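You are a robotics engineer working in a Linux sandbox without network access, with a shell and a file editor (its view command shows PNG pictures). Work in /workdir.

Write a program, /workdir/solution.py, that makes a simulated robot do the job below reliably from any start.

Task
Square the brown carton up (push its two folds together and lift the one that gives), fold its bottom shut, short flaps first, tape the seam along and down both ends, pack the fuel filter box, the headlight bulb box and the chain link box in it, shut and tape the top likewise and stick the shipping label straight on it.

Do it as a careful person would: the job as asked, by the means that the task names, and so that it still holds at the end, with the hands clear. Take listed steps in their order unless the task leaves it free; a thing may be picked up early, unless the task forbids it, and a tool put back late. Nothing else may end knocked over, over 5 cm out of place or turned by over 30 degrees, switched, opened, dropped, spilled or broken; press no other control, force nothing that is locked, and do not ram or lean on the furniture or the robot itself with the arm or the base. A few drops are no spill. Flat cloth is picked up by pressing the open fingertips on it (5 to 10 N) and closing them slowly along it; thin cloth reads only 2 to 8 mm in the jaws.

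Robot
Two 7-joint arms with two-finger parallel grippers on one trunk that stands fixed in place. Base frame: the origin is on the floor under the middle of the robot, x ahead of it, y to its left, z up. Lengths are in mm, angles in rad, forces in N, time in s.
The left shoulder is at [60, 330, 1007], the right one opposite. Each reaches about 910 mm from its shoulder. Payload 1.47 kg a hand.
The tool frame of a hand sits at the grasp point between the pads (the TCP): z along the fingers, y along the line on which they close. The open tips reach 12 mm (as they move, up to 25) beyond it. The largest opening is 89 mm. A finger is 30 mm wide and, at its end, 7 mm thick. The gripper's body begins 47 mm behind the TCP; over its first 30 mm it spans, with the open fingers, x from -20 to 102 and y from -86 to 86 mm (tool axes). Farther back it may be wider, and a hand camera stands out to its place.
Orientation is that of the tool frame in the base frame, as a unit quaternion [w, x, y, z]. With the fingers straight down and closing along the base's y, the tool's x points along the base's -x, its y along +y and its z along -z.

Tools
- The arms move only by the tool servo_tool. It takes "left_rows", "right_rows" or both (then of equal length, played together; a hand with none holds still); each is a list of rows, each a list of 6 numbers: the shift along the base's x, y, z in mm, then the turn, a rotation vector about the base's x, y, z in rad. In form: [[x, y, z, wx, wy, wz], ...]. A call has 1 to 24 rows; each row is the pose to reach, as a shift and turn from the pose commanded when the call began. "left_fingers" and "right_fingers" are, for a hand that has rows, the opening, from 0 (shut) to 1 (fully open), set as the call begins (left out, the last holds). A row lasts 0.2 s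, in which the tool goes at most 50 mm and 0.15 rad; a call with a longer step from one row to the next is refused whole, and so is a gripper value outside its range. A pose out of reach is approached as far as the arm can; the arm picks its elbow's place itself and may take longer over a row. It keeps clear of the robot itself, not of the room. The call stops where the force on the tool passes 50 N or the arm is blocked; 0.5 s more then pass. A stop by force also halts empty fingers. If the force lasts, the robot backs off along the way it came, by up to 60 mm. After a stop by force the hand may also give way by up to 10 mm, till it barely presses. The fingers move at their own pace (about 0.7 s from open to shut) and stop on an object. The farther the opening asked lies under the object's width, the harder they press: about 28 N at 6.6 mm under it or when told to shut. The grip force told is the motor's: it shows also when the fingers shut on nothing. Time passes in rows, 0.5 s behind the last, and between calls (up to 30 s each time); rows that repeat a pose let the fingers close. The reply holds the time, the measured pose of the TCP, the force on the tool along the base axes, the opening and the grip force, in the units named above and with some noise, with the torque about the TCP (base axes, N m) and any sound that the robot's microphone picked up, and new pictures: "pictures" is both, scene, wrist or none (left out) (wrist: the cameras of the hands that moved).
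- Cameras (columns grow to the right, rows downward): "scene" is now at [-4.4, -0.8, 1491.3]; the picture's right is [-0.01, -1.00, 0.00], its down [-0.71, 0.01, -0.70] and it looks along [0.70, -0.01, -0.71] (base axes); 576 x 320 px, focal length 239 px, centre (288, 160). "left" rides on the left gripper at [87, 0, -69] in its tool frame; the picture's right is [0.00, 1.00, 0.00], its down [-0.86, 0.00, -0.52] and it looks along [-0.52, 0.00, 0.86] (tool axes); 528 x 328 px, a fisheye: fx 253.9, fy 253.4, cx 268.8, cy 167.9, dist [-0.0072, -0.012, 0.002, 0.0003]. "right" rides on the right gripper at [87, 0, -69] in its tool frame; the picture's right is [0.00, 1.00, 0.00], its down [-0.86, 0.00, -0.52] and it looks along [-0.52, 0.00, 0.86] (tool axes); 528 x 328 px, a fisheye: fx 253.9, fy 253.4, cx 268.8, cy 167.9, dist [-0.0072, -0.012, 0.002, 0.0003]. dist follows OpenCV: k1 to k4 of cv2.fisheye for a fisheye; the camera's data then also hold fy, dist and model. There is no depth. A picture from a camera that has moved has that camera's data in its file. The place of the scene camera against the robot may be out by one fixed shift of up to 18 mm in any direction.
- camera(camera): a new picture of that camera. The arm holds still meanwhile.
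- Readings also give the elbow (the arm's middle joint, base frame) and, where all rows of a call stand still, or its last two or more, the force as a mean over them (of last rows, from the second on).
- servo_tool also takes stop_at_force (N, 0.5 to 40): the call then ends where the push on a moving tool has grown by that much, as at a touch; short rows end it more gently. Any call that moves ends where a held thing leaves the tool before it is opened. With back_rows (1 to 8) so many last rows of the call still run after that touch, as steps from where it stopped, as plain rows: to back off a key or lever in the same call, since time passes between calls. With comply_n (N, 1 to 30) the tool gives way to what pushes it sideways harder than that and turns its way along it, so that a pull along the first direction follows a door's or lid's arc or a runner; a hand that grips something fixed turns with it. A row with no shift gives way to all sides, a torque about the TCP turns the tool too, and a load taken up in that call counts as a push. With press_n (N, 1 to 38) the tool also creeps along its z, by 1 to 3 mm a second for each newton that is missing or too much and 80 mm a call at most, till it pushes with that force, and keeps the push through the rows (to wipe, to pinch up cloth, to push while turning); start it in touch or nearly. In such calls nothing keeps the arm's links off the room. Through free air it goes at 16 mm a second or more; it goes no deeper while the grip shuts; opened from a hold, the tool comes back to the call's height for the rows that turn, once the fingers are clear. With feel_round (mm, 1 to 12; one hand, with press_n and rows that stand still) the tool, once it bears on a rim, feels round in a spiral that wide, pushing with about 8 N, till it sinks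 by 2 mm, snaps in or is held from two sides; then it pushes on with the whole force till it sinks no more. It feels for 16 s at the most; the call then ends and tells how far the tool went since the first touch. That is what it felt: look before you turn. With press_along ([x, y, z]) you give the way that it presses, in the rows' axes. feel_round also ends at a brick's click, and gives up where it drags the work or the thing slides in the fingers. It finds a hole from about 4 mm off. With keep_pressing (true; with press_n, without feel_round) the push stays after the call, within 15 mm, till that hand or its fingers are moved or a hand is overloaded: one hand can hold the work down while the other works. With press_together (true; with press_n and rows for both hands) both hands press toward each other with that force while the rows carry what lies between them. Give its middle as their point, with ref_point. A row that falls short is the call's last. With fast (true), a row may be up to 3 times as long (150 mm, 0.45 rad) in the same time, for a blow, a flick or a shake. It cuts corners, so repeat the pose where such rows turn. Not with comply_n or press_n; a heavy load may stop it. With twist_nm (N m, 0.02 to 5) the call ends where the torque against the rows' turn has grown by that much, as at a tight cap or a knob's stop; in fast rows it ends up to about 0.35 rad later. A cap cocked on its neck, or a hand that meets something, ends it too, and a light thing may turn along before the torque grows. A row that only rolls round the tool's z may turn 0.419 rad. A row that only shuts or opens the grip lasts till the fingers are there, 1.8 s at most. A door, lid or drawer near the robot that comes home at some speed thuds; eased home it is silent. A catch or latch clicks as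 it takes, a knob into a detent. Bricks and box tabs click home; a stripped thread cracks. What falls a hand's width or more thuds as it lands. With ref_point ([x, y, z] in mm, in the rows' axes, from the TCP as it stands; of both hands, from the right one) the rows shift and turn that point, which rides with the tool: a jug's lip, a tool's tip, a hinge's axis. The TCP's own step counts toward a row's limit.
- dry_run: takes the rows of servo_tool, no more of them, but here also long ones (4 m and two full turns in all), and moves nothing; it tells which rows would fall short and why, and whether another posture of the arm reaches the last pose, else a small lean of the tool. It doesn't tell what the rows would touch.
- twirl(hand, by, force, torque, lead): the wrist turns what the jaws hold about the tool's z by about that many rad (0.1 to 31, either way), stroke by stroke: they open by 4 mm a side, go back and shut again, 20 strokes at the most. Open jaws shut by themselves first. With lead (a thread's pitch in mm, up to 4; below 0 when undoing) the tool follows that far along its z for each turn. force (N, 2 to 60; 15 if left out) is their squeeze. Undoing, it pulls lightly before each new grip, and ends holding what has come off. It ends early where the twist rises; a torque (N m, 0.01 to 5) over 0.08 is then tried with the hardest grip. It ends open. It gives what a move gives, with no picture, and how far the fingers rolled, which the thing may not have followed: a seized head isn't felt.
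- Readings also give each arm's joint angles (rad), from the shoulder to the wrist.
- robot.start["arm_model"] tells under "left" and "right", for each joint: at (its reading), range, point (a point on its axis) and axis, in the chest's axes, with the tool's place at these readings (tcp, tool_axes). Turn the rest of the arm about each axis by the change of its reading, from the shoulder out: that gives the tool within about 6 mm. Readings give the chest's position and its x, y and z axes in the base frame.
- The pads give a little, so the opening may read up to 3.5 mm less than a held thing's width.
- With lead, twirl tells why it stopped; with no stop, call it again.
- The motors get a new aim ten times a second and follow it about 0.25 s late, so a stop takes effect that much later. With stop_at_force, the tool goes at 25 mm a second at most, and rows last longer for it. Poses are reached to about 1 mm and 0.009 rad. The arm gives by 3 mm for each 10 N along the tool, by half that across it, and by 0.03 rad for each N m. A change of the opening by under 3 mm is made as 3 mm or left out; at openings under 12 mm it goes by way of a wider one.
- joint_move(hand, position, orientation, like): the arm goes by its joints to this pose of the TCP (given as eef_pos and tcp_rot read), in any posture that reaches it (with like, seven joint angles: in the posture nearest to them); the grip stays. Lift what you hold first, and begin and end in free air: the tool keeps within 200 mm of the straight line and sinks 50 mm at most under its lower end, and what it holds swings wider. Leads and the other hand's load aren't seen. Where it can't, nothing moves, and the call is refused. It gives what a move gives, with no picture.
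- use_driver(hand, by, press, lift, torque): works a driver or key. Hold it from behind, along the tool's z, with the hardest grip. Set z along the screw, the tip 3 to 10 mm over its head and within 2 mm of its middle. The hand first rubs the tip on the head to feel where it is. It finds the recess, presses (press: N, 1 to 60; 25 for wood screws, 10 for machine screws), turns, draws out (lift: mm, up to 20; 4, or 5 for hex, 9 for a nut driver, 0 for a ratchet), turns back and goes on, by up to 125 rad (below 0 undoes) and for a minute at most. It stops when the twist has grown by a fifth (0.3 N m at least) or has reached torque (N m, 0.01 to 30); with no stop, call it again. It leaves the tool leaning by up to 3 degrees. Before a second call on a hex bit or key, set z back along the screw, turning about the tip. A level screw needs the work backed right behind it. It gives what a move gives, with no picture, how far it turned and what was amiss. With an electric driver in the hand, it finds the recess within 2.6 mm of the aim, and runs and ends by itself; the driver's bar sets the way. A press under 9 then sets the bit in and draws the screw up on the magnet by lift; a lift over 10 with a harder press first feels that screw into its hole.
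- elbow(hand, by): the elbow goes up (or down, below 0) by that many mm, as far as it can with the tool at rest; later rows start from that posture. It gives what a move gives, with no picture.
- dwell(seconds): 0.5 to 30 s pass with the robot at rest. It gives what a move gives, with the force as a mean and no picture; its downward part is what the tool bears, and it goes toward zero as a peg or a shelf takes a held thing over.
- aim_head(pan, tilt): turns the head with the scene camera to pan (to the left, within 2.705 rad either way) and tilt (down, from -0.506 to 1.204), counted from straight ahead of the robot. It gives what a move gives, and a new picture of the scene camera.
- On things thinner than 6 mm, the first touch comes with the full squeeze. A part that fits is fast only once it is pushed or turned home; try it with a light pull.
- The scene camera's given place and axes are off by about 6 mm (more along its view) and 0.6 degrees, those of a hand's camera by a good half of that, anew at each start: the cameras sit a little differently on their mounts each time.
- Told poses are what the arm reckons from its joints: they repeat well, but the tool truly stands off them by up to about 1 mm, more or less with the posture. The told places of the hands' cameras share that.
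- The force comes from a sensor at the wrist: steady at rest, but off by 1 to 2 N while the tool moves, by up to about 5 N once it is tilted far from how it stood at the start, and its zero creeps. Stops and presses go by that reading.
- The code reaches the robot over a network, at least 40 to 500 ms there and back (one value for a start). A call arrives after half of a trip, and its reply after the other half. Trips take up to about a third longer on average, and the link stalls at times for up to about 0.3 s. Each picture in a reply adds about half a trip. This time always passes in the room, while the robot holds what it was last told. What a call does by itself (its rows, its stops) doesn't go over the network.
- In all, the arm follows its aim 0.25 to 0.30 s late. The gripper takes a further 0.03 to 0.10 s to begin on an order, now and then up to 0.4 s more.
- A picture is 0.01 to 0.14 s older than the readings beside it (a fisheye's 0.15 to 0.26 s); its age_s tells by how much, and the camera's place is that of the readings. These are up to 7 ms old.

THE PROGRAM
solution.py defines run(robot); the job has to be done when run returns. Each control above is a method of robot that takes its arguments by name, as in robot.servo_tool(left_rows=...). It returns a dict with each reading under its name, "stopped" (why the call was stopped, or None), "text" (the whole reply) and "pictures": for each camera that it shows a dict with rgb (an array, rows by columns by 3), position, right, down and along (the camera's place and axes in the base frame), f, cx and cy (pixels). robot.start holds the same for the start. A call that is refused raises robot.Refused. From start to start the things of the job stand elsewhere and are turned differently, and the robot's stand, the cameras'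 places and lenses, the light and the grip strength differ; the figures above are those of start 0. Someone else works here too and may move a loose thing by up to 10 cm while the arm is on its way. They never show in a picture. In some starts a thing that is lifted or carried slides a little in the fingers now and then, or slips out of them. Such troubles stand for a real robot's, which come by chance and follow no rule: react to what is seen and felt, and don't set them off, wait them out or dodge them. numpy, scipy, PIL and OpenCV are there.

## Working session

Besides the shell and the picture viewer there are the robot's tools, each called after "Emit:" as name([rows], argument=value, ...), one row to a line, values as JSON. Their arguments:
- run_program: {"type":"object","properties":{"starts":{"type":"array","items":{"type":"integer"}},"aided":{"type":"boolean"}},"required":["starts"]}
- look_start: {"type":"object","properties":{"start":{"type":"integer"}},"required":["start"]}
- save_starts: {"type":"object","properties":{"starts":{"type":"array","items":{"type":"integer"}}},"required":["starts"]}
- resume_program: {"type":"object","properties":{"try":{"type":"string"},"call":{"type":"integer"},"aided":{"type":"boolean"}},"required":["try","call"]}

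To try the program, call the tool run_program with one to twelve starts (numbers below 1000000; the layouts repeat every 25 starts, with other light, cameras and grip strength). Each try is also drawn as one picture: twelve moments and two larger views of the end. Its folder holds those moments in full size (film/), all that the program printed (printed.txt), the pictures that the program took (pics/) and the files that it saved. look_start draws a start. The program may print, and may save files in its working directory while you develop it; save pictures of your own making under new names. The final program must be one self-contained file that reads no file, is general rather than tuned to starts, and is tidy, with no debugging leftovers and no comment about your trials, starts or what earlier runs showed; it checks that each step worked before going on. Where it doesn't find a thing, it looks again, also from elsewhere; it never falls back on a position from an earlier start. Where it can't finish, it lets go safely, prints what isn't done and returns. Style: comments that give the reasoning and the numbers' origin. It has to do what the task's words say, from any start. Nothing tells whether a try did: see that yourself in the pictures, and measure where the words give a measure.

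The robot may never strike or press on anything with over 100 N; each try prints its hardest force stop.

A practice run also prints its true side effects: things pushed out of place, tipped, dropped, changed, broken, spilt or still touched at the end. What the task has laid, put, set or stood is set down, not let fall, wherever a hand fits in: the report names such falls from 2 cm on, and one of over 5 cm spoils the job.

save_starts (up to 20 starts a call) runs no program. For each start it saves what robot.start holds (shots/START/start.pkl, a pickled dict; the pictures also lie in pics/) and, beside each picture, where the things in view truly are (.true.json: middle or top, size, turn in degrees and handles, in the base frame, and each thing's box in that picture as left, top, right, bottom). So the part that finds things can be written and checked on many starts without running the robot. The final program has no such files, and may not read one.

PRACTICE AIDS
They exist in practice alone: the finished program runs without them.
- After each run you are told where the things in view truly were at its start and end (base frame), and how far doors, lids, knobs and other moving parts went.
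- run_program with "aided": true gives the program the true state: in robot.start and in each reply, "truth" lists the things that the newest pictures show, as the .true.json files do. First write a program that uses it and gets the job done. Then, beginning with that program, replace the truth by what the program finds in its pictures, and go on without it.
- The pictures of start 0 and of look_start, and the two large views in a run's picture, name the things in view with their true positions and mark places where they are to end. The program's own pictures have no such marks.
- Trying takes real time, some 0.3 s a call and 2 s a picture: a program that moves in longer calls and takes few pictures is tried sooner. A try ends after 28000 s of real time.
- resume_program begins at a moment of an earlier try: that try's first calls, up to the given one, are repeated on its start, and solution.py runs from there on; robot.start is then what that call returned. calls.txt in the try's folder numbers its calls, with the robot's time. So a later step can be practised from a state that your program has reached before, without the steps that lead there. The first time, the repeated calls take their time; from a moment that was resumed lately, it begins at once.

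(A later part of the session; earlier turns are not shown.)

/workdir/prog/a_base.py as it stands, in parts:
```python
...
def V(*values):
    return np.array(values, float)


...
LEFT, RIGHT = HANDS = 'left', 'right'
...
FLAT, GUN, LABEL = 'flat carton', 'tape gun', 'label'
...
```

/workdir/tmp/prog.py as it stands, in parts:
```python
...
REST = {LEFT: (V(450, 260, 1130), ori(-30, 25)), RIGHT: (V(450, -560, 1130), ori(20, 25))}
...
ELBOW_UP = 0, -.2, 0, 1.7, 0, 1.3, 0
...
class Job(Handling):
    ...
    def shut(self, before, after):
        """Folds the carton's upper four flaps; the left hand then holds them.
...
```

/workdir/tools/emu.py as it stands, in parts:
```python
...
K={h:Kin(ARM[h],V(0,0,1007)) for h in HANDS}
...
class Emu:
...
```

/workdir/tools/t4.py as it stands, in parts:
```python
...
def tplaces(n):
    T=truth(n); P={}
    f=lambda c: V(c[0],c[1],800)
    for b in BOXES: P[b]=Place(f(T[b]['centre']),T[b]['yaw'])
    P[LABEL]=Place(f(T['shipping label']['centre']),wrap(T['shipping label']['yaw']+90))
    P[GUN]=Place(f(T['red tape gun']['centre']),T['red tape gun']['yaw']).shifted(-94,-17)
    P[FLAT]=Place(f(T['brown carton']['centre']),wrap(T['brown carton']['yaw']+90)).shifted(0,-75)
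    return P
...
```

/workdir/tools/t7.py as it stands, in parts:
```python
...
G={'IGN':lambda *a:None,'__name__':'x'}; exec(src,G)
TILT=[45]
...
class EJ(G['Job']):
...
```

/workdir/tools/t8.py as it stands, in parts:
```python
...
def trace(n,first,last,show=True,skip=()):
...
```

```bash
cd /workdir/tools; cat > t18.py <<'EOF'
"""taping alone on the stand-in"""
from t7 import *
np.set_printoptions(precision=2,suppress=True,linewidth=200)
CASES={22:(442,-212),4:(502,-184),0:(544,-183),7:(544,-211),10:(503,-249),19:(444,-228)}
def tape(n,top,tilt=45,show=False):
    TILT[0]=tilt; P=G['Place']
    j=EJ(Emu({h:K[h].ik(*REST[h],ELBOW_UP,pull=0)[0] for h in HANDS})); j.places={k:P(*v) for k,v in tplaces(n).items() if k in (GUN,LABEL)}; j.notes={}
    j.carton=j.bench=P(V(*CASES[n],800),0); a,b,c=[G[('TOP_' if top else 'BOTTOM_')+s] for s in ('OPEN','SHUT','TAPED')]; j.stance=a
    j.shut(a,b); j.notes={}; k=len(j.robot.trace); e=len(j.robot.ends); j.tape(c)
    if show:
        for q in j.robot.ends[e:]: print(K[RIGHT].fk(q[RIGHT])[0].round(),q[RIGHT],K[RIGHT].fk(q[RIGHT])[2][3].round())
    return j.notes,V(*[q[RIGHT] for q,_ in j.robot.trace[k:]])
def summary(cases=CASES,tilts=(45,54)):
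    W={}; qs=[]
    for n in cases:
        for top in (0,1):
            for t in tilts:
                notes,q=tape(n,top,t); qs.append(q)
                for (who,what),v in notes.items():
                    if v[0]<W.get(what,(99,))[0]: W[what]=round(float(v[0]),2),who,n,top,t
    q=np.vstack(qs); return W,q.min(0),q.max(0)
if __name__=='__main__': print(*summary(),sep='\n')
EOF
python3 - <<'EOF' | awk 'NR<16||NR>52'
from t18 import *
tape(4,1,show=True)
EOF
python3 t18.py
```

```text
[ 450. -560. 1130.] [-0.36 -0.29 -0.3   1.97  0.3   1.22 -1.07] [  21. -332. 1302.]
[ 529. -501.  963.] [-0.09 -0.19 -0.26  2.48  1.18  0.27 -1.5 ] [  54. -343. 1304.]
[ 529. -501.  893.] [-0.02 -0.   -0.33  2.44  1.69  0.29 -2.  ] [ 108. -348. 1300.]
[ 529. -501.  833.] [-0.03  0.17 -0.34  2.4   2.    0.38 -2.32] [ 157. -351. 1288.]
[ 529. -501.  833.] [-0.03  0.17 -0.34  2.4   2.    0.38 -2.32] [ 157. -351. 1288.]
[ 529. -501.  833.] [-0.03  0.17 -0.34  2.4   2.    0.38 -2.32] [ 157. -351. 1288.]
[ 529. -501.  913.] [-0.02 -0.06 -0.32  2.45  1.55  0.27 -1.86] [  92. -347. 1302.]
[ 484. -820.  929.] [-1.74  0.58  0.87  1.84  0.49  0.52 -3.  ] [  68. -522. 1234.]
[ 606. -547. 1004.] [ 1.27 -0.3  -1.56  2.23 -2.07  0.52 -2.16] [  85. -427. 1287.]
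[ 498. -384. 1039.] [ 0.78 -0.91 -0.93  2.62 -1.09  0.53 -2.51] [ -61. -509. 1212.]
[ 498. -355. 1039.] [ 0.79 -0.86 -0.87  2.63 -1.1   0.51 -2.42] [ -53. -501. 1223.]
[ 498. -355. 1039.] [ 0.79 -0.86 -0.87  2.63 -1.1   0.51 -2.42] [ -53. -501. 1223.]
[ 498. -355. 1039.] [ 0.79 -0.86 -0.87  2.63 -1.1   0.51 -2.42] [ -53. -501. 1223.]
[ 498. -355. 1039.] [ 0.79 -0.86 -0.87  2.63 -1.1   0.51 -2.42] [ -53. -501. 1223.]
[ 498. -355. 1039.] [ 0.79 -0.86 -0.87  2.63 -1.1   0.51 -2.42] [ -53. -501. 1223.]
[ 498. -355. 1085.] [ 0.82 -0.92 -0.79  2.55 -0.99  0.66 -2.48] [ -56. -510. 1214.]
[ 498. -355. 1085.] [ 0.82 -0.92 -0.79  2.55 -0.99  0.66 -2.48] [ -56. -510. 1214.]
[ 498. -355. 1085.] [ 0.82 -0.92 -0.79  2.55 -0.99  0.66 -2.48] [ -56. -510. 1214.]
[ 499. -355. 1085.] [ 0.82 -0.92 -0.79  2.55 -0.99  0.66 -2.48] [ -56. -510. 1214.]
[ 498. -355. 1085.] [ 0.82 -0.92 -0.79  2.55 -0.99  0.66 -2.48] [ -56. -510. 1214.]
[ 499. -355. 1085.] [ 0.82 -0.92 -0.79  2.55 -0.99  0.66 -2.48] [ -56. -510. 1214.]
[ 498. -355. 1085.] [ 0.82 -0.92 -0.79  2.55 -0.99  0.66 -2.48] [ -56. -510. 1214.]
[ 499. -355. 1085.] [ 0.82 -0.92 -0.79  2.55 -0.99  0.66 -2.48] [ -56. -510. 1214.]
[ 498. -355. 1095.] [ 0.83 -0.93 -0.77  2.53 -0.97  0.68 -2.5 ] [ -56. -511. 1213.]
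[ 498. -355. 1095.] [ 0.83 -0.93 -0.77  2.53 -0.97  0.68 -2.5 ] [ -56. -511. 1213.]
[ 498. -355. 1095.] [ 0.83 -0.93 -0.77  2.53 -0.97  0.68 -2.5 ] [ -56. -511. 1213.]
[ 498. -355. 1095.] [ 0.83 -0.93 -0.77  2.53 -0.97  0.68 -2.5 ] [ -56. -511. 1213.]
[ 498. -355. 1095.] [ 0.83 -0.93 -0.77  2.53 -0.97  0.68 -2.5 ] [ -56. -511. 1213.]
[ 499. -355. 1095.] [ 0.83 -0.93 -0.77  2.53 -0.97  0.68 -2.5 ] [ -56. -511. 1213.]
[ 498. -355. 1095.] [ 0.83 -0.93 -0.77  2.53 -0.97  0.68 -2.5 ] [ -56. -511. 1213.]
[ 499. -355. 1095.] [ 0.83 -0.93 -0.77  2.53 -0.97  0.68 -2.5 ] [ -56. -511. 1213.]
[ 498. -355. 1095.] [ 0.83 -0.93 -0.77  2.53 -0.97  0.68 -2.5 ] [ -56. -511. 1213.]
[ 499. -355. 1095.] [ 0.83 -0.93 -0.77  2.53 -0.97  0.68 -2.5 ] [ -56. -511. 1213.]
[ 498. -348. 1100.] [ 0.83 -0.91 -0.74  2.51 -0.97  0.7  -2.48] [ -53. -507. 1218.]
[ 498. -348. 1100.] [ 0.83 -0.91 -0.74  2.51 -0.97  0.7  -2.48] [ -53. -507. 1218.]
[ 498. -348. 1100.] [ 0.83 -0.91 -0.74  2.51 -0.97  0.7  -2.48] [ -53. -507. 1218.]
[ 498. -348. 1100.] [ 0.83 -0.91 -0.74  2.51 -0.97  0.7  -2.48] [ -53. -507. 1218.]
[ 498. -348. 1100.] [ 0.83 -0.91 -0.74  2.51 -0.97  0.7  -2.48] [ -53. -507. 1218.]
[ 499. -348. 1100.] [ 0.83 -0.91 -0.74  2.51 -0.97  0.7  -2.48] [ -53. -507. 1218.]
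[ 499. -348. 1100.] [ 0.83 -0.91 -0.74  2.51 -0.97  0.7  -2.48] [ -53. -507. 1218.]
[ 498. -348. 1100.] [ 0.83 -0.91 -0.74  2.51 -0.97  0.7  -2.48] [ -53. -507. 1218.]
[ 498. -348. 1100.] [ 0.83 -0.91 -0.74  2.51 -0.97  0.7  -2.48] [ -53. -507. 1218.]
[ 498. -348. 1100.] [ 0.83 -0.91 -0.74  2.51 -0.97  0.7  -2.48] [ -53. -507. 1218.]
[ 498. -341. 1105.] [ 0.84 -0.89 -0.7   2.5  -0.97  0.72 -2.47] [ -51. -503. 1222.]
[ 498. -341. 1105.] [ 0.84 -0.89 -0.7   2.5  -0.97  0.72 -2.47] [ -51. -503. 1222.]
[ 498. -341. 1105.] [ 0.84 -0.89 -0.7   2.5  -0.97  0.72 -2.47] [ -51. -503. 1222.]
[ 498. -341. 1105.] [ 0.84 -0.89 -0.7   2.5  -0.97  0.72 -2.47] [ -51. -503. 1222.]
[ 498. -341. 1105.] [ 0.84 -0.89 -0.7   2.5  -0.97  0.72 -2.47] [ -51. -503. 1222.]
[ 498. -341. 1105.] [ 0.84 -0.89 -0.7   2.5  -0.97  0.72 -2.47] [ -51. -503. 1222.]
[ 499. -341. 1105.] [ 0.84 -0.89 -0.7   2.5  -0.97  0.72 -2.47] [ -51. -503. 1222.]
[ 498. -341. 1105.] [ 0.84 -0.89 -0.7   2.5  -0.97  0.72 -2.47] [ -51. -503. 1222.]
[ 499. -341. 1105.] [ 0.84 -0.89 -0.7   2.5  -0.97  0.72 -2.47] [ -51. -503. 1222.]
[ 498. -341. 1105.] [ 0.84 -0.89 -0.7   2.5  -0.97  0.72 -2.47] [ -51. -503. 1222.]
[ 498. -333. 1109.] [ 0.84 -0.87 -0.67  2.49 -0.97  0.74 -2.45] [ -48. -499. 1227.]
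[ 498. -333. 1109.] [ 0.84 -0.87 -0.67  2.49 -0.97  0.74 -2.45] [ -48. -499. 1227.]
[ 498. -333. 1109.] [ 0.84 -0.87 -0.67  2.49 -0.97  0.74 -2.45] [ -48. -499. 1227.]
[ 498. -333. 1109.] [ 0.84 -0.87 -0.67  2.49 -0.97  0.74 -2.45] [ -48. -499. 1227.]
[ 498. -333. 1109.] [ 0.84 -0.87 -0.67  2.49 -0.97  0.74 -2.45] [ -48. -499. 1227.]
[ 498. -333. 1109.] [ 0.84 -0.87 -0.67  2.49 -0.97  0.74 -2.45] [ -48. -499. 1227.]
[ 499. -333. 1109.] [ 0.84 -0.87 -0.67  2.49 -0.97  0.74 -2.45] [ -48. -499. 1227.]
[ 498. -333. 1109.] [ 0.84 -0.87 -0.67  2.49 -0.97  0.74 -2.45] [ -48. -499. 1227.]
[ 499. -333. 1109.] [ 0.84 -0.87 -0.67  2.49 -0.97  0.74 -2.45] [ -48. -499. 1227.]
[ 498. -333. 1109.] [ 0.84 -0.87 -0.67  2.49 -0.97  0.74 -2.45] [ -48. -499. 1227.]
[ 498. -325. 1112.] [ 0.84 -0.85 -0.64  2.49 -0.98  0.76 -2.44] [ -45. -494. 1232.]
[ 498. -325. 1112.] [ 0.84 -0.85 -0.64  2.49 -0.98  0.76 -2.44] [ -45. -494. 1232.]
[ 498. -325. 1112.] [ 0.84 -0.85 -0.64  2.49 -0.98  0.76 -2.44] [ -45. -494. 1232.]
[ 498. -325. 1112.] [ 0.84 -0.85 -0.64  2.49 -0.98  0.76 -2.44] [ -45. -494. 1232.]
[ 498. -325. 1112.] [ 0.84 -0.85 -0.64  2.49 -0.98  0.76 -2.44] [ -45. -494. 1232.]
[ 498. -325. 1112.] [ 0.84 -0.85 -0.64  2.49 -0.98  0.76 -2.44] [ -45. -494. 1232.]
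[ 498. -325. 1112.] [ 0.84 -0.85 -0.64  2.49 -0.98  0.76 -2.44] [ -45. -494. 1232.]
[ 498. -325. 1112.] [ 0.84 -0.85 -0.64  2.49 -0.98  0.76 -2.44] [ -45. -494. 1232.]
[ 499. -325. 1112.] [ 0.84 -0.85 -0.64  2.49 -0.98  0.76 -2.44] [ -45. -494. 1232.]
[ 499. -325. 1112.] [ 0.84 -0.85 -0.64  2.49 -0.98  0.76 -2.44] [ -45. -494. 1232.]
[ 498. -317. 1115.] [ 0.84 -0.83 -0.61  2.48 -0.98  0.77 -2.42] [ -42. -489. 1237.]
[ 498. -317. 1115.] [ 0.84 -0.83 -0.61  2.48 -0.98  0.77 -2.42] [ -42. -489. 1237.]
[ 498. -317. 1115.] [ 0.84 -0.83 -0.61  2.48 -0.98  0.77 -2.42] [ -42. -489. 1237.]
[ 498. -317. 1115.] [ 0.84 -0.83 -0.61  2.48 -0.98  0.77 -2.42] [ -42. -489. 1237.]
[ 498. -317. 1115.] [ 0.84 -0.83 -0.61  2.48 -0.98  0.77 -2.42] [ -42. -489. 1237.]
[ 498. -317. 1115.] [ 0.84 -0.83 -0.61  2.48 -0.98  0.77 -2.42] [ -42. -489. 1237.]
[ 498. -317. 1115.] [ 0.84 -0.83 -0.61  2.48 -0.98  0.77 -2.42] [ -42. -489. 1237.]
[ 498. -317. 1115.] [ 0.84 -0.83 -0.61  2.48 -0.98  0.77 -2.42] [ -42. -489. 1237.]
[ 499. -317. 1115.] [ 0.84 -0.83 -0.61  2.48 -0.98  0.77 -2.42] [ -42. -489. 1237.]
[ 498. -317. 1115.] [ 0.84 -0.83 -0.61  2.48 -0.98  0.77 -2.42] [ -42. -489. 1237.]
[ 498. -309. 1116.] [ 0.84 -0.81 -0.58  2.47 -0.99  0.79 -2.41] [ -39. -484. 1241.]
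[ 498. -309. 1116.] [ 0.84 -0.81 -0.58  2.47 -0.99  0.79 -2.41] [ -39. -484. 1241.]
[ 498. -309. 1116.] [ 0.84 -0.81 -0.58  2.47 -0.99  0.79 -2.41] [ -39. -484. 1241.]
[ 498. -309. 1116.] [ 0.84 -0.81 -0.58  2.47 -0.99  0.79 -2.41] [ -39. -484. 1241.]
[ 498. -309. 1116.] [ 0.84 -0.81 -0.58  2.47 -0.99  0.79 -2.41] [ -39. -484. 1241.]
[ 498. -309. 1116.] [ 0.84 -0.81 -0.58  2.47 -0.99  0.79 -2.41] [ -39. -484. 1241.]
[ 499. -309. 1116.] [ 0.84 -0.81 -0.58  2.47 -0.99  0.79 -2.41] [ -39. -484. 1241.]
[ 498. -309. 1116.] [ 0.84 -0.81 -0.58  2.47 -0.99  0.79 -2.41] [ -39. -484. 1241.]
[ 499. -309. 1116.] [ 0.84 -0.81 -0.58  2.47 -0.99  0.79 -2.41] [ -39. -484. 1241.]
[ 498. -309. 1116.] [ 0.84 -0.81 -0.58  2.47 -0.99  0.79 -2.41] [ -39. -484. 1241.]
[ 498. -297. 1116.] [ 0.85 -0.79 -0.56  2.47 -0.99  0.79 -2.38] [ -35. -481. 1245.]
[ 498. -297. 1116.] [ 0.85 -0.79 -0.56  2.47 -0.99  0.79 -2.38] [ -35. -481. 1245.]
[ 498. -297. 1116.] [ 0.85 -0.79 -0.56  2.47 -0.99  0.79 -2.38] [ -35. -481. 1245.]
[ 498. -297. 1116.] [ 0.85 -0.79 -0.56  2.47 -0.99  0.79 -2.38] [ -35. -481. 1245.]
[ 498. -297. 1116.] [ 0.85 -0.79 -0.56  2.47 -0.99  0.79 -2.38] [ -35. -481. 1245.]
[ 498. -297. 1116.] [ 0.85 -0.79 -0.56  2.47 -0.99  0.79 -2.38] [ -35. -481. 1245.]
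[ 498. -297. 1116.] [ 0.85 -0.79 -0.56  2.47 -0.99  0.79 -2.38] [ -35. -481. 1245.]
[ 499. -297. 1116.] [ 0.85 -0.79 -0.56  2.47 -0.99  0.79 -2.38] [ -35. -481. 1245.]
[ 498. -297. 1116.] [ 0.85 -0.79 -0.56  2.47 -0.99  0.79 -2.38] [ -35. -481. 1245.]
[ 499. -297. 1116.] [ 0.85 -0.79 -0.56  2.47 -0.99  0.79 -2.38] [ -35. -481. 1245.]
[ 498. -282. 1116.] [ 0.86 -0.76 -0.54  2.46 -0.98  0.79 -2.34] [ -30. -476. 1250.]
[ 498. -282. 1116.] [ 0.86 -0.76 -0.54  2.46 -0.98  0.79 -2.34] [ -30. -476. 1250.]
[ 498. -282. 1116.] [ 0.86 -0.76 -0.54  2.46 -0.98  0.79 -2.34] [ -30. -476. 1250.]
[ 498. -282. 1116.] [ 0.86 -0.76 -0.54  2.46 -0.98  0.79 -2.34] [ -30. -476. 1250.]
[ 498. -282. 1116.] [ 0.86 -0.76 -0.54  2.46 -0.98  0.79 -2.34] [ -30. -476. 1250.]
[ 499. -282. 1116.] [ 0.86 -0.76 -0.54  2.46 -0.98  0.79 -2.34] [ -30. -476. 1250.]
[ 498. -282. 1116.] [ 0.86 -0.76 -0.54  2.46 -0.98  0.79 -2.34] [ -30. -476. 1250.]
[ 498. -282. 1116.] [ 0.86 -0.76 -0.54  2.46 -0.98  0.79 -2.34] [ -30. -476. 1250.]
[ 499. -282. 1116.] [ 0.86 -0.76 -0.54  2.46 -0.98  0.79 -2.34] [ -30. -476. 1250.]
[ 499. -282. 1116.] [ 0.86 -0.76 -0.54  2.46 -0.98  0.79 -2.34] [ -30. -476. 1250.]
[ 498. -267. 1116.] [ 0.87 -0.73 -0.51  2.45 -0.97  0.8  -2.31] [ -25. -471. 1255.]
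[ 498. -267. 1116.] [ 0.87 -0.73 -0.51  2.45 -0.97  0.8  -2.31] [ -25. -471. 1255.]
[ 498. -267. 1116.] [ 0.87 -0.73 -0.51  2.45 -0.97  0.8  -2.31] [ -25. -471. 1255.]
[ 498. -267. 1116.] [ 0.87 -0.73 -0.51  2.45 -0.97  0.8  -2.31] [ -25. -471. 1255.]
[ 498. -267. 1116.] [ 0.87 -0.73 -0.51  2.45 -0.97  0.8  -2.31] [ -25. -471. 1255.]
[ 499. -267. 1116.] [ 0.87 -0.73 -0.51  2.45 -0.97  0.8  -2.31] [ -25. -471. 1255.]
[ 498. -267. 1116.] [ 0.87 -0.73 -0.51  2.45 -0.97  0.8  -2.31] [ -25. -471. 1255.]
[ 498. -267. 1116.] [ 0.87 -0.73 -0.51  2.45 -0.97  0.8  -2.31] [ -25. -471. 1255.]
[ 498. -267. 1116.] [ 0.87 -0.73 -0.51  2.45 -0.97  0.8  -2.31] [ -25. -471. 1255.]
[ 499. -267. 1116.] [ 0.87 -0.73 -0.51  2.45 -0.97  0.8  -2.31] [ -25. -471. 1255.]
[ 498. -252. 1116.] [ 0.89 -0.71 -0.49  2.44 -0.97  0.8  -2.28] [ -19. -466. 1260.]
[ 498. -252. 1116.] [ 0.89 -0.71 -0.49  2.44 -0.97  0.8  -2.28] [ -19. -466. 1260.]
[ 498. -252. 1116.] [ 0.89 -0.71 -0.49  2.44 -0.97  0.8  -2.28] [ -19. -466. 1260.]
[ 498. -252. 1116.] [ 0.89 -0.71 -0.49  2.44 -0.97  0.8  -2.28] [ -19. -466. 1260.]
[ 498. -252. 1116.] [ 0.89 -0.71 -0.49  2.44 -0.97  0.8  -2.28] [ -19. -466. 1260.]
[ 499. -252. 1116.] [ 0.89 -0.71 -0.49  2.44 -0.97  0.8  -2.28] [ -19. -466. 1260.]
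[ 498. -252. 1116.] [ 0.89 -0.71 -0.49  2.44 -0.97  0.8  -2.28] [ -19. -466. 1260.]
[ 498. -252. 1116.] [ 0.89 -0.71 -0.49  2.44 -0.97  0.8  -2.28] [ -19. -466. 1260.]
[ 499. -252. 1116.] [ 0.89 -0.71 -0.49  2.44 -0.97  0.8  -2.28] [ -19. -466. 1260.]
[ 498. -252. 1116.] [ 0.89 -0.71 -0.49  2.44 -0.97  0.8  -2.28] [ -19. -466. 1260.]
[ 498. -237. 1116.] [ 0.9  -0.68 -0.47  2.43 -0.96  0.8  -2.25] [ -13. -460. 1265.]
[ 498. -237. 1116.] [ 0.9  -0.68 -0.47  2.43 -0.96  0.8  -2.25] [ -13. -460. 1265.]
[ 498. -237. 1116.] [ 0.9  -0.68 -0.47  2.43 -0.96  0.8  -2.25] [ -13. -460. 1265.]
[ 498. -237. 1116.] [ 0.9  -0.68 -0.47  2.43 -0.96  0.8  -2.25] [ -13. -460. 1265.]
[ 498. -237. 1116.] [ 0.9  -0.68 -0.47  2.43 -0.96  0.8  -2.25] [ -13. -460. 1265.]
[ 498. -237. 1116.] [ 0.9  -0.68 -0.47  2.43 -0.96  0.8  -2.25] [ -13. -460. 1265.]
[ 499. -237. 1116.] [ 0.9  -0.68 -0.47  2.43 -0.96  0.8  -2.25] [ -13. -460. 1265.]
[ 498. -237. 1116.] [ 0.9  -0.68 -0.47  2.43 -0.96  0.8  -2.25] [ -13. -460. 1265.]
[ 498. -237. 1116.] [ 0.9  -0.68 -0.47  2.43 -0.96  0.8  -2.25] [ -13. -460. 1265.]
[ 498. -237. 1116.] [ 0.9  -0.68 -0.47  2.43 -0.96  0.8  -2.25] [ -13. -460. 1265.]
[ 498. -237. 1116.] [ 0.9  -0.68 -0.47  2.43 -0.96  0.8  -2.25] [ -13. -460. 1265.]
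[ 498. -237. 1116.] [ 0.9  -0.68 -0.47  2.43 -0.96  0.8  -2.25] [ -13. -460. 1265.]
[ 498. -237. 1116.] [ 0.9  -0.68 -0.47  2.43 -0.96  0.8  -2.25] [ -13. -460. 1265.]
[ 498. -237. 1116.] [ 0.9  -0.68 -0.47  2.43 -0.96  0.8  -2.25] [ -13. -460. 1265.]
[ 498. -237. 1116.] [ 0.9  -0.68 -0.47  2.43 -0.96  0.8  -2.25] [ -13. -460. 1265.]
[ 499. -237. 1116.] [ 0.9  -0.68 -0.47  2.43 -0.96  0.8  -2.25] [ -13. -460. 1265.]
[ 499. -237. 1116.] [ 0.9  -0.68 -0.47  2.43 -0.96  0.8  -2.25] [ -13. -460. 1265.]
[ 498. -237. 1116.] [ 0.9  -0.68 -0.47  2.43 -0.96  0.8  -2.25] [ -13. -460. 1265.]
[ 498. -237. 1116.] [ 0.9  -0.68 -0.47  2.43 -0.96  0.8  -2.25] [ -13. -460. 1265.]
[ 498. -237. 1116.] [ 0.9  -0.68 -0.47  2.43 -0.96  0.8  -2.25] [ -13. -460. 1265.]
[ 499. -237. 1116.] [ 0.9  -0.68 -0.47  2.43 -0.96  0.8  -2.25] [ -13. -460. 1265.]
[ 498. -237. 1116.] [ 0.9  -0.68 -0.47  2.43 -0.96  0.8  -2.25] [ -13. -460. 1265.]
[ 499. -237. 1116.] [ 0.9  -0.68 -0.47  2.43 -0.96  0.8  -2.25] [ -13. -460. 1265.]
[ 498. -237. 1116.] [ 0.9  -0.68 -0.47  2.43 -0.96  0.8  -2.25] [ -13. -460. 1265.]
[ 499. -237. 1116.] [ 0.9  -0.68 -0.47  2.43 -0.96  0.8  -2.25] [ -13. -460. 1265.]
[ 498. -212. 1116.] [ 0.91 -0.61 -0.41  2.39 -0.96  0.84 -2.21] [  -2. -445. 1274.]
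[ 498. -212. 1116.] [ 0.91 -0.61 -0.41  2.39 -0.96  0.84 -2.21] [  -2. -445. 1274.]
[ 498. -212. 1116.] [ 0.91 -0.61 -0.41  2.39 -0.96  0.84 -2.21] [  -2. -445. 1274.]
[ 498. -212. 1116.] [ 0.91 -0.61 -0.41  2.39 -0.96  0.84 -2.21] [  -2. -445. 1274.]
[ 498. -212. 1116.] [ 0.91 -0.61 -0.41  2.39 -0.96  0.84 -2.21] [  -2. -445. 1274.]
[ 498. -212. 1116.] [ 0.91 -0.61 -0.41  2.39 -0.96  0.84 -2.21] [  -2. -445. 1274.]
[ 498. -212. 1116.] [ 0.91 -0.61 -0.41  2.39 -0.96  0.84 -2.21] [  -2. -445. 1274.]
[ 499. -212. 1116.] [ 0.91 -0.61 -0.41  2.39 -0.96  0.84 -2.21] [  -2. -445. 1274.]
[ 499. -212. 1116.] [ 0.91 -0.61 -0.41  2.39 -0.96  0.84 -2.21] [  -2. -445. 1274.]
[ 498. -212. 1116.] [ 0.91 -0.61 -0.41  2.39 -0.96  0.84 -2.21] [  -2. -445. 1274.]
[ 498. -188. 1116.] [ 0.93 -0.55 -0.36  2.35 -0.96  0.88 -2.17] [   9. -429. 1283.]
[ 498. -188. 1116.] [ 0.93 -0.55 -0.36  2.35 -0.96  0.88 -2.17] [   9. -429. 1283.]
[ 498. -188. 1116.] [ 0.93 -0.55 -0.36  2.35 -0.96  0.88 -2.17] [   9. -429. 1283.]
[ 498. -188. 1116.] [ 0.93 -0.55 -0.36  2.35 -0.96  0.88 -2.17] [   9. -429. 1283.]
[ 498. -188. 1116.] [ 0.93 -0.55 -0.36  2.35 -0.96  0.88 -2.17] [   9. -429. 1283.]
[ 498. -188. 1116.] [ 0.93 -0.55 -0.36  2.35 -0.96  0.88 -2.17] [   9. -429. 1283.]
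[ 498. -188. 1116.] [ 0.93 -0.55 -0.36  2.35 -0.96  0.88 -2.17] [   9. -429. 1283.]
[ 499. -188. 1116.] [ 0.93 -0.55 -0.36  2.35 -0.96  0.88 -2.17] [   9. -429. 1283.]
[ 498. -188. 1116.] [ 0.93 -0.55 -0.36  2.35 -0.96  0.88 -2.17] [   9. -429. 1283.]
[ 499. -188. 1116.] [ 0.93 -0.55 -0.36  2.35 -0.96  0.88 -2.17] [   9. -429. 1283.]
[ 498. -157. 1115.] [ 0.95 -0.45 -0.3   2.29 -0.97  0.94 -2.14] [  25. -406. 1293.]
< truncated lines 180-206 >
....18 -2.11] [  72. -325. 1304.]
[ 499.  -74. 1103.] [ 1.02 -0.14 -0.15  2.05 -1.    1.18 -2.11] [  72. -325. 1304.]
[ 498.  -74. 1103.] [ 1.02 -0.14 -0.15  2.05 -1.    1.18 -2.11] [  72. -325. 1304.]
[ 498.  -34. 1092.] [ 1.06  0.03 -0.1   1.91 -1.02  1.31 -2.12] [  95. -280. 1298.]
[ 498.  -34. 1092.] [ 1.06  0.03 -0.1   1.91 -1.02  1.31 -2.12] [  95. -280. 1298.]
[ 498.  -34. 1092.] [ 1.06  0.03 -0.1   1.91 -1.02  1.31 -2.12] [  95. -280. 1298.]
[ 498.  -34. 1092.] [ 1.06  0.03 -0.1   1.91 -1.02  1.31 -2.12] [  95. -280. 1298.]
[ 498.  -34. 1092.] [ 1.06  0.03 -0.1   1.91 -1.02  1.31 -2.12] [  95. -280. 1298.]
[ 499.  -34. 1092.] [ 1.06  0.03 -0.1   1.91 -1.02  1.31 -2.12] [  95. -280. 1298.]
[ 498.  -34. 1092.] [ 1.06  0.03 -0.1   1.91 -1.02  1.31 -2.12] [  95. -280. 1298.]
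[ 498.  -34. 1092.] [ 1.06  0.03 -0.1   1.91 -1.02  1.31 -2.12] [  95. -280. 1298.]
[ 499.  -34. 1092.] [ 1.06  0.03 -0.1   1.91 -1.02  1.31 -2.12] [  95. -280. 1298.]
[ 499.  -34. 1092.] [ 1.06  0.03 -0.1   1.91 -1.02  1.31 -2.12] [  95. -280. 1298.]
[ 498.    5. 1077.] [ 1.1   0.2  -0.07  1.76 -1.04  1.43 -2.15] [ 114. -233. 1283.]
[ 498.    5. 1077.] [ 1.1   0.2  -0.07  1.76 -1.04  1.43 -2.15] [ 114. -233. 1283.]
[ 498.    5. 1077.] [ 1.1   0.2  -0.07  1.76 -1.04  1.43 -2.15] [ 114. -233. 1283.]
[ 498.    5. 1077.] [ 1.1   0.2  -0.07  1.76 -1.04  1.43 -2.15] [ 114. -233. 1283.]
[ 498.    5. 1077.] [ 1.1   0.2  -0.07  1.76 -1.04  1.43 -2.15] [ 114. -233. 1283.]
[ 498.    5. 1077.] [ 1.1   0.2  -0.07  1.76 -1.04  1.43 -2.15] [ 114. -233. 1283.]
[ 498.    5. 1077.] [ 1.1   0.2  -0.07  1.76 -1.04  1.43 -2.15] [ 114. -233. 1283.]
[ 499.    5. 1077.] [ 1.1   0.2  -0.07  1.76 -1.04  1.43 -2.15] [ 114. -233. 1283.]
[ 498.    5. 1077.] [ 1.1   0.2  -0.07  1.76 -1.04  1.43 -2.15] [ 114. -233. 1283.]
[ 498.    5. 1077.] [ 1.1   0.2  -0.07  1.76 -1.04  1.43 -2.15] [ 114. -233. 1283.]
[ 498.   34. 1066.] [ 1.13  0.34 -0.06  1.63 -1.06  1.51 -2.19] [ 126. -199. 1266.]
[ 498.   34. 1066.] [ 1.13  0.34 -0.06  1.63 -1.06  1.51 -2.19] [ 126. -199. 1266.]
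[ 498.   34. 1066.] [ 1.13  0.34 -0.06  1.63 -1.06  1.51 -2.19] [ 126. -199. 1266.]
[ 498.   34. 1066.] [ 1.13  0.34 -0.06  1.63 -1.06  1.51 -2.19] [ 126. -199. 1266.]
[ 498.   34. 1066.] [ 1.13  0.34 -0.06  1.63 -1.06  1.51 -2.19] [ 126. -199. 1266.]
[ 498.   34. 1066.] [ 1.13  0.34 -0.06  1.63 -1.06  1.51 -2.19] [ 126. -199. 1266.]
[ 498.   34. 1066.] [ 1.13  0.34 -0.06  1.63 -1.06  1.51 -2.19] [ 126. -199. 1266.]
[ 499.   34. 1066.] [ 1.13  0.34 -0.06  1.63 -1.06  1.51 -2.19] [ 126. -199. 1266.]
[ 499.   34. 1066.] [ 1.13  0.34 -0.06  1.63 -1.06  1.51 -2.19] [ 126. -199. 1266.]
[ 498.   34. 1066.] [ 1.13  0.34 -0.06  1.63 -1.06  1.51 -2.19] [ 126. -199. 1266.]
[ 498.   46. 1066.] [ 1.14  0.38 -0.06  1.58 -1.05  1.53 -2.2 ] [ 129. -189. 1260.]
[ 498.   46. 1066.] [ 1.14  0.38 -0.06  1.58 -1.05  1.53 -2.2 ] [ 129. -189. 1260.]
[ 498.   46. 1066.] [ 1.14  0.38 -0.06  1.58 -1.05  1.53 -2.2 ] [ 129. -189. 1260.]
[ 498.   46. 1066.] [ 1.14  0.38 -0.06  1.58 -1.05  1.53 -2.2 ] [ 129. -189. 1260.]
[ 498.   46. 1066.] [ 1.14  0.38 -0.06  1.58 -1.05  1.53 -2.2 ] [ 129. -189. 1260.]
[ 498.   46. 1066.] [ 1.14  0.38 -0.06  1.58 -1.05  1.53 -2.2 ] [ 129. -189. 1260.]
[ 498.   46. 1066.] [ 1.14  0.38 -0.06  1.58 -1.05  1.53 -2.2 ] [ 129. -189. 1260.]
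[ 498.   46. 1066.] [ 1.14  0.38 -0.06  1.58 -1.05  1.53 -2.2 ] [ 129. -189. 1260.]
[ 499.   46. 1066.] [ 1.14  0.38 -0.06  1.58 -1.05  1.53 -2.2 ] [ 129. -189. 1260.]
[ 499.   46. 1066.] [ 1.14  0.38 -0.06  1.58 -1.05  1.53 -2.2 ] [ 129. -189. 1260.]
[ 498.   48. 1066.] [ 1.14  0.38 -0.06  1.57 -1.05  1.53 -2.2 ] [ 129. -188. 1259.]
[ 498.   48. 1066.] [ 1.14  0.38 -0.06  1.57 -1.05  1.53 -2.2 ] [ 129. -188. 1259.]
[ 498.   48. 1066.] [ 1.14  0.38 -0.06  1.57 -1.05  1.53 -2.2 ] [ 129. -188. 1259.]
[ 498.   48. 1066.] [ 1.14  0.38 -0.06  1.57 -1.05  1.53 -2.2 ] [ 129. -188. 1259.]
[ 498.   48. 1066.] [ 1.14  0.38 -0.06  1.57 -1.05  1.53 -2.2 ] [ 129. -188. 1259.]
[ 499.   48. 1066.] [ 1.14  0.38 -0.06  1.57 -1.05  1.53 -2.2 ] [ 129. -188. 1259.]
[ 498.   48. 1066.] [ 1.14  0.38 -0.06  1.57 -1.05  1.53 -2.2 ] [ 129. -188. 1259.]
[ 498.   48. 1066.] [ 1.14  0.38 -0.06  1.57 -1.05  1.53 -2.2 ] [ 129. -188. 1259.]
[ 499.   48. 1066.] [ 1.14  0.38 -0.06  1.57 -1.05  1.53 -2.2 ] [ 129. -188. 1259.]
[ 498.   48. 1066.] [ 1.14  0.38 -0.06  1.57 -1.05  1.53 -2.2 ] [ 129. -188. 1259.]
[ 498.   50. 1066.] [ 1.14  0.39 -0.06  1.56 -1.05  1.54 -2.2 ] [ 129. -187. 1258.]
[ 498.   50. 1066.] [ 1.14  0.39 -0.06  1.56 -1.05  1.54 -2.2 ] [ 129. -187. 1258.]
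[ 498.   50. 1066.] [ 1.14  0.39 -0.06  1.56 -1.05  1.54 -2.2 ] [ 129. -187. 1258.]
[ 498.   50. 1066.] [ 1.14  0.39 -0.06  1.56 -1.05  1.54 -2.2 ] [ 129. -187. 1258.]
[ 498.   50. 1066.] [ 1.14  0.39 -0.06  1.56 -1.05  1.54 -2.2 ] [ 129. -187. 1258.]
[ 499.   50. 1066.] [ 1.14  0.39 -0.06  1.56 -1.05  1.54 -2.2 ] [ 129. -187. 1258.]
[ 498.   50. 1066.] [ 1.14  0.39 -0.06  1.56 -1.05  1.54 -2.2 ] [ 129. -187. 1258.]
[ 498.   50. 1066.] [ 1.14  0.39 -0.06  1.56 -1.05  1.54 -2.2 ] [ 129. -187. 1258.]
[ 498.   50. 1066.] [ 1.14  0.39 -0.06  1.56 -1.05  1.54 -2.2 ] [ 129. -187. 1258.]
[ 499.   50. 1066.] [ 1.14  0.39 -0.06  1.56 -1.05  1.54 -2.2 ] [ 129. -187. 1258.]
[ 498.   51. 1064.] [ 1.14  0.39 -0.06  1.56 -1.05  1.54 -2.2 ] [ 130. -185. 1258.]
[ 498.   51. 1064.] [ 1.14  0.39 -0.06  1.56 -1.05  1.54 -2.2 ] [ 130. -185. 1258.]
[ 498.   51. 1064.] [ 1.14  0.39 -0.06  1.56 -1.05  1.54 -2.2 ] [ 130. -185. 1258.]
[ 498.   51. 1064.] [ 1.14  0.39 -0.06  1.56 -1.05  1.54 -2.2 ] [ 130. -185. 1258.]
[ 498.   51. 1064.] [ 1.14  0.39 -0.06  1.56 -1.05  1.54 -2.2 ] [ 130. -185. 1258.]
[ 498.   51. 1064.] [ 1.14  0.39 -0.06  1.56 -1.05  1.54 -2.2 ] [ 130. -185. 1258.]
[ 499.   51. 1064.] [ 1.14  0.39 -0.06  1.56 -1.05  1.54 -2.2 ] [ 130. -185. 1258.]
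[ 498.   51. 1064.] [ 1.14  0.39 -0.06  1.56 -1.05  1.54 -2.2 ] [ 130. -185. 1258.]
[ 498.   51. 1064.] [ 1.14  0.39 -0.06  1.56 -1.05  1.54 -2.2 ] [ 130. -185. 1258.]
[ 498.   51. 1064.] [ 1.14  0.39 -0.06  1.56 -1.05  1.54 -2.2 ] [ 130. -185. 1258.]
[ 498.   53. 1062.] [ 1.14  0.4  -0.06  1.55 -1.05  1.53 -2.19] [ 130. -184. 1257.]
[ 498.   53. 1062.] [ 1.14  0.4  -0.06  1.55 -1.05  1.53 -2.19] [ 130. -184. 1257.]
[ 498.   53. 1062.] [ 1.14  0.4  -0.06  1.55 -1.05  1.53 -2.19] [ 130. -184. 1257.]
[ 498.   53. 1062.] [ 1.14  0.4  -0.06  1.55 -1.05  1.53 -2.19] [ 130. -184. 1257.]
[ 498.   53. 1062.] [ 1.14  0.4  -0.06  1.55 -1.05  1.53 -2.19] [ 130. -184. 1257.]
[ 499.   53. 1062.] [ 1.14  0.4  -0.06  1.55 -1.05  1.53 -2.19] [ 130. -184. 1257.]
[ 498.   53. 1062.] [ 1.14  0.4  -0.06  1.55 -1.05  1.53 -2.19] [ 130. -184. 1257.]
[ 498.   53. 1062.] [ 1.14  0.4  -0.06  1.55 -1.05  1.53 -2.19] [ 130. -184. 1257.]
[ 499.   53. 1062.] [ 1.14  0.4  -0.06  1.55 -1.05  1.53 -2.19] [ 130. -184. 1257.]
[ 498.   53. 1062.] [ 1.14  0.4  -0.06  1.55 -1.05  1.53 -2.19] [ 130. -184. 1257.]
[ 498.   53. 1058.] [ 1.14  0.4  -0.06  1.56 -1.05  1.53 -2.19] [ 131. -183. 1256.]
[ 498.   53. 1058.] [ 1.14  0.4  -0.06  1.56 -1.05  1.53 -2.19] [ 131. -183. 1256.]
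[ 498.   53. 1058.] [ 1.14  0.4  -0.06  1.56 -1.05  1.53 -2.19] [ 131. -183. 1256.]
[ 498.   53. 1058.] [ 1.14  0.4  -0.06  1.56 -1.05  1.53 -2.19] [ 131. -183. 1256.]
[ 498.   53. 1058.] [ 1.14  0.4  -0.06  1.56 -1.05  1.53 -2.19] [ 131. -183. 1256.]
[ 498.   53. 1058.] [ 1.14  0.4  -0.06  1.56 -1.05  1.53 -2.19] [ 131. -183. 1256.]
[ 498.   53. 1058.] [ 1.14  0.4  -0.06  1.56 -1.05  1.53 -2.19] [ 131. -183. 1256.]
[ 498.   53. 1058.] [ 1.14  0.4  -0.06  1.56 -1.05  1.53 -2.19] [ 131. -183. 1256.]
[ 499.   53. 1058.] [ 1.14  0.4  -0.06  1.56 -1.05  1.53 -2.19] [ 131. -183. 1256.]
[ 498.   53. 1058.] [ 1.14  0.4  -0.06  1.56 -1.05  1.53 -2.19] [ 131. -183. 1256.]
[ 498.   54. 1054.] [ 1.14  0.41 -0.06  1.56 -1.05  1.53 -2.18] [ 131. -182. 1255.]
[ 498.   54. 1054.] [ 1.14  0.41 -0.06  1.56 -1.05  1.53 -2.18] [ 131. -182. 1255.]
[ 498.   54. 1054.] [ 1.14  0.41 -0.06  1.56 -1.05  1.53 -2.18] [ 131. -182. 1255.]
[ 498.   54. 1054.] [ 1.14  0.41 -0.06  1.56 -1.05  1.53 -2.18] [ 131. -182. 1255.]
[ 498.   54. 1054.] [ 1.14  0.41 -0.06  1.56 -1.05  1.53 -2.18] [ 131. -182. 1255.]
[ 498.   54. 1054.] [ 1.14  0.41 -0.06  1.56 -1.05  1.53 -2.18] [ 131. -182. 1255.]
[ 498.   54. 1054.] [ 1.14  0.41 -0.06  1.56 -1.05  1.53 -2.18] [ 131. -182. 1255.]
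[ 498.   54. 1054.] [ 1.14  0.41 -0.06  1.56 -1.05  1.53 -2.18] [ 131. -182. 1255.]
[ 498.   54. 1054.] [ 1.14  0.41 -0.06  1.56 -1.05  1.53 -2.18] [ 131. -182. 1255.]
[ 499.   54. 1054.] [ 1.14  0.41 -0.06  1.56 -1.05  1.53 -2.18] [ 131. -182. 1255.]
[ 498.   54. 1048.] [ 1.14  0.41 -0.06  1.57 -1.05  1.52 -2.17] [ 132. -181. 1254.]
[ 498.   54. 1048.] [ 1.14  0.41 -0.06  1.57 -1.05  1.52 -2.17] [ 132. -181. 1254.]
[ 498.   54. 1048.] [ 1.14  0.41 -0.06  1.57 -1.05  1.52 -2.17] [ 132. -181. 1254.]
[ 498.   54. 1048.] [ 1.14  0.41 -0.06  1.57 -1.05  1.52 -2.17] [ 132. -181. 1254.]
[ 498.   54. 1048.] [ 1.14  0.41 -0.06  1.57 -1.05  1.52 -2.17] [ 132. -181. 1254.]
[ 499.   54. 1048.] [ 1.14  0.41 -0.06  1.57 -1.05  1.52 -2.17] [ 132. -181. 1254.]
[ 499.   54. 1048.] [ 1.14  0.41 -0.06  1.57 -1.05  1.52 -2.17] [ 132. -181. 1254.]
[ 498.   54. 1048.] [ 1.14  0.41 -0.06  1.57 -1.05  1.52 -2.17] [ 132. -181. 1254.]
[ 499.   54. 1048.] [ 1.14  0.41 -0.06  1.57 -1.05  1.52 -2.17] [ 132. -181. 1254.]
[ 499.   54. 1048.] [ 1.14  0.41 -0.06  1.57 -1.05  1.52 -2.17] [ 132. -181. 1254.]
[ 498.   54. 1040.] [ 1.14  0.42 -0.06  1.58 -1.05  1.51 -2.16] [ 133. -180. 1253.]
[ 498.   54. 1040.] [ 1.14  0.42 -0.06  1.58 -1.05  1.51 -2.16] [ 133. -180. 1253.]
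[ 498.   54. 1040.] [ 1.14  0.42 -0.06  1.58 -1.05  1.51 -2.16] [ 133. -180. 1253.]
[ 498.   54. 1040.] [ 1.14  0.42 -0.06  1.58 -1.05  1.51 -2.16] [ 133. -180. 1253.]
[ 498.   54. 1040.] [ 1.14  0.42 -0.06  1.58 -1.05  1.51 -2.16] [ 133. -180. 1253.]
[ 499.   54. 1040.] [ 1.14  0.42 -0.06  1.58 -1.05  1.51 -2.16] [ 133. -180. 1253.]
[ 498.   54. 1040.] [ 1.14  0.42 -0.06  1.58 -1.05  1.51 -2.16] [ 133. -180. 1253.]
[ 499.   54. 1040.] [ 1.14  0.42 -0.06  1.58 -1.05  1.51 -2.16] [ 133. -180. 1253.]
[ 498.   54. 1040.] [ 1.14  0.42 -0.06  1.58 -1.05  1.51 -2.16] [ 133. -180. 1253.]
[ 499.   54. 1040.] [ 1.14  0.42 -0.06  1.58 -1.05  1.51 -2.16] [ 133. -180. 1253.]
[ 498.   54. 1030.] [ 1.14  0.43 -0.06  1.59 -1.05  1.5  -2.14] [ 134. -178. 1252.]
[ 498.   54. 1030.] [ 1.14  0.43 -0.06  1.59 -1.05  1.5  -2.14] [ 134. -178. 1252.]
[ 498.   54. 1030.] [ 1.14  0.43 -0.06  1.59 -1.05  1.5  -2.14] [ 134. -178. 1252.]
[ 498.   54. 1030.] [ 1.14  0.43 -0.06  1.59 -1.05  1.5  -2.14] [ 134. -178. 1252.]
[ 498.   54. 1030.] [ 1.14  0.43 -0.06  1.59 -1.05  1.5  -2.14] [ 134. -178. 1252.]
[ 498.   54. 1030.] [ 1.14  0.43 -0.06  1.59 -1.05  1.5  -2.14] [ 134. -178. 1252.]
[ 499.   54. 1030.] [ 1.14  0.43 -0.06  1.59 -1.05  1.5  -2.14] [ 134. -178. 1252.]
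[ 498.   54. 1030.] [ 1.14  0.43 -0.06  1.59 -1.05  1.5  -2.14] [ 134. -178. 1252.]
[ 498.   54. 1030.] [ 1.14  0.43 -0.06  1.59 -1.05  1.5  -2.14] [ 134. -178. 1252.]
[ 499.   54. 1030.] [ 1.14  0.43 -0.06  1.59 -1.05  1.5  -2.14] [ 134. -178. 1252.]
[ 498.   54. 1019.] [ 1.14  0.44 -0.06  1.61 -1.06  1.49 -2.12] [ 135. -175. 1250.]
[ 498.   54. 1019.] [ 1.14  0.44 -0.06  1.61 -1.06  1.49 -2.12] [ 135. -175. 1250.]
[ 498.   54. 1019.] [ 1.14  0.44 -0.06  1.61 -1.06  1.49 -2.12] [ 135. -175. 1250.]
[ 498.   54. 1019.] [ 1.14  0.44 -0.06  1.61 -1.06  1.49 -2.12] [ 135. -175. 1250.]
[ 498.   54. 1019.] [ 1.14  0.44 -0.06  1.61 -1.06  1.49 -2.12] [ 135. -175. 1250.]
[ 499.   54. 1019.] [ 1.14  0.44 -0.06  1.61 -1.06  1.49 -2.12] [ 135. -175. 1250.]
[ 499.   54. 1019.] [ 1.14  0.44 -0.06  1.61 -1.06  1.49 -2.12] [ 135. -175. 1250.]
[ 498.   54. 1019.] [ 1.14  0.44 -0.06  1.61 -1.06  1.49 -2.12] [ 135. -175. 1250.]
[ 498.   54. 1019.] [ 1.14  0.44 -0.06  1.61 -1.06  1.49 -2.12] [ 135. -175. 1250.]
[ 498.   54. 1019.] [ 1.14  0.44 -0.06  1.61 -1.06  1.49 -2.12] [ 135. -175. 1250.]
[ 498.   54. 1008.] [ 1.13  0.45 -0.06  1.62 -1.06  1.47 -2.1 ] [ 136. -173. 1248.]
[ 498.   54. 1008.] [ 1.13  0.45 -0.06  1.62 -1.06  1.47 -2.1 ] [ 136. -173. 1248.]
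[ 498.   54. 1008.] [ 1.13  0.45 -0.06  1.62 -1.06  1.47 -2.1 ] [ 136. -173. 1248.]
[ 498.   54. 1008.] [ 1.13  0.45 -0.06  1.62 -1.06  1.47 -2.1 ] [ 136. -173. 1248.]
[ 498.   54. 1008.] [ 1.13  0.45 -0.06  1.62 -1.06  1.47 -2.1 ] [ 136. -173. 1248.]
[ 499.   54. 1008.] [ 1.13  0.45 -0.06  1.62 -1.06  1.47 -2.1 ] [ 136. -173. 1248.]
[ 498.   54. 1008.] [ 1.13  0.45 -0.06  1.62 -1.06  1.47 -2.1 ] [ 136. -173. 1248.]
[ 498.   54. 1008.] [ 1.13  0.45 -0.06  1.62 -1.06  1.47 -2.1 ] [ 136. -173. 1248.]
[ 499.   54. 1008.] [ 1.13  0.45 -0.06  1.62 -1.06  1.47 -2.1 ] [ 136. -173. 1248.]
[ 498.   54. 1008.] [ 1.13  0.45 -0.06  1.62 -1.06  1.47 -2.1 ] [ 136. -173. 1248.]
[498.  54. 998.] [ 1.13  0.46 -0.06  1.63 -1.06  1.46 -2.08] [ 138. -171. 1246.]
[498.  54. 998.] [ 1.13  0.46 -0.06  1.63 -1.06  1.46 -2.08] [ 138. -171. 1246.]
[498.  54. 998.] [ 1.13  0.46 -0.06  1.63 -1.06  1.46 -2.08] [ 138. -171. 1246.]
[498.  54. 998.] [ 1.13  0.46 -0.06  1.63 -1.06  1.46 -2.08] [ 138. -171. 1246.]
[498.  54. 998.] [ 1.13  0.46 -0.06  1.63 -1.06  1.46 -2.08] [ 138. -171. 1246.]
[499.  54. 998.] [ 1.13  0.46 -0.06  1.63 -1.06  1.46 -2.08] [ 138. -171. 1246.]
[498.  54. 998.] [ 1.13  0.46 -0.06  1.63 -1.06  1.46 -2.08] [ 138. -171. 1246.]
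[498.  54. 998.] [ 1.13  0.46 -0.06  1.63 -1.06  1.46 -2.08] [ 138. -171. 1246.]
[498.  54. 998.] [ 1.13  0.46 -0.06  1.63 -1.06  1.46 -2.08] [ 138. -171. 1246.]
[499.  54. 998.] [ 1.13  0.46 -0.06  1.63 -1.06  1.46 -2.08] [ 138. -171. 1246.]
[ 498.   39. 1009.] [ 1.1   0.35 -0.06  1.73 -1.04  1.38 -2.03] [ 131. -197. 1264.]
[ 498.   21. 1020.] [ 1.07  0.24 -0.06  1.83 -1.03  1.29 -1.99] [ 121. -225. 1279.]
[ 498.    8. 1027.] [ 1.05  0.17 -0.07  1.9  -1.02  1.22 -1.97] [ 113. -244. 1287.]
[ 498.   26. 1057.] [ 1.07  0.19 -0.06  1.79 -0.99  1.29 -2.03] [ 115. -237. 1285.]
[ 498. -399. 1155.] [ 0.82 -0.92 -0.69  2.36 -0.94  0.88 -2.67] [ -58. -506. 1216.]
[ 484. -820.  929.] [ 1.07 -1.11 -1.77  1.83 -0.69  0.58 -2.23] [ -24. -589. 1129.]
[ 529. -501.  883.] [-1.5   0.06  1.16  2.43  1.74  0.25 -2.08] [ 111. -364. 1298.]
[ 529. -501.  873.] [-1.48  0.13  1.15  2.41  1.81  0.2  -2.18] [ 113. -383. 1295.]
[ 529. -501.  843.] [-1.38  0.28  1.05  2.35  2.06  0.12 -2.54] [ 125. -426. 1281.]
[ 529. -501.  825.] [-1.28  0.33  0.93  2.33  2.18  0.14 -2.68] [ 136. -436. 1275.]
[ 529. -501.  825.] [-1.28  0.33  0.93  2.33  2.18  0.14 -2.68] [ 136. -436. 1275.]
[ 529. -501.  905.] [-1.64 -0.13  1.26  2.45  1.66  0.4  -1.9 ] [ 111. -312. 1300.]
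[ 450. -560. 1130.] [-1.66 -0.4   0.74  1.93  0.69  1.42 -1.37] [ 103. -255. 1292.]
[ 450. -560. 1130.] [-0.41 -0.29 -0.25  1.97  0.31  1.23 -1.09] [  24. -329. 1302.]
{'rJ7': (0.05, 'carry_gun:1454', 19, 1, 54), 'arms': (5.65, 'hold_aside:1415', 19, 1, 45)}
[-1.8  -1.24 -1.82  1.03 -2.07  0.12 -3.  ]
[ 1.37  0.74  1.36  2.79  2.36  1.84 -0.01]
```

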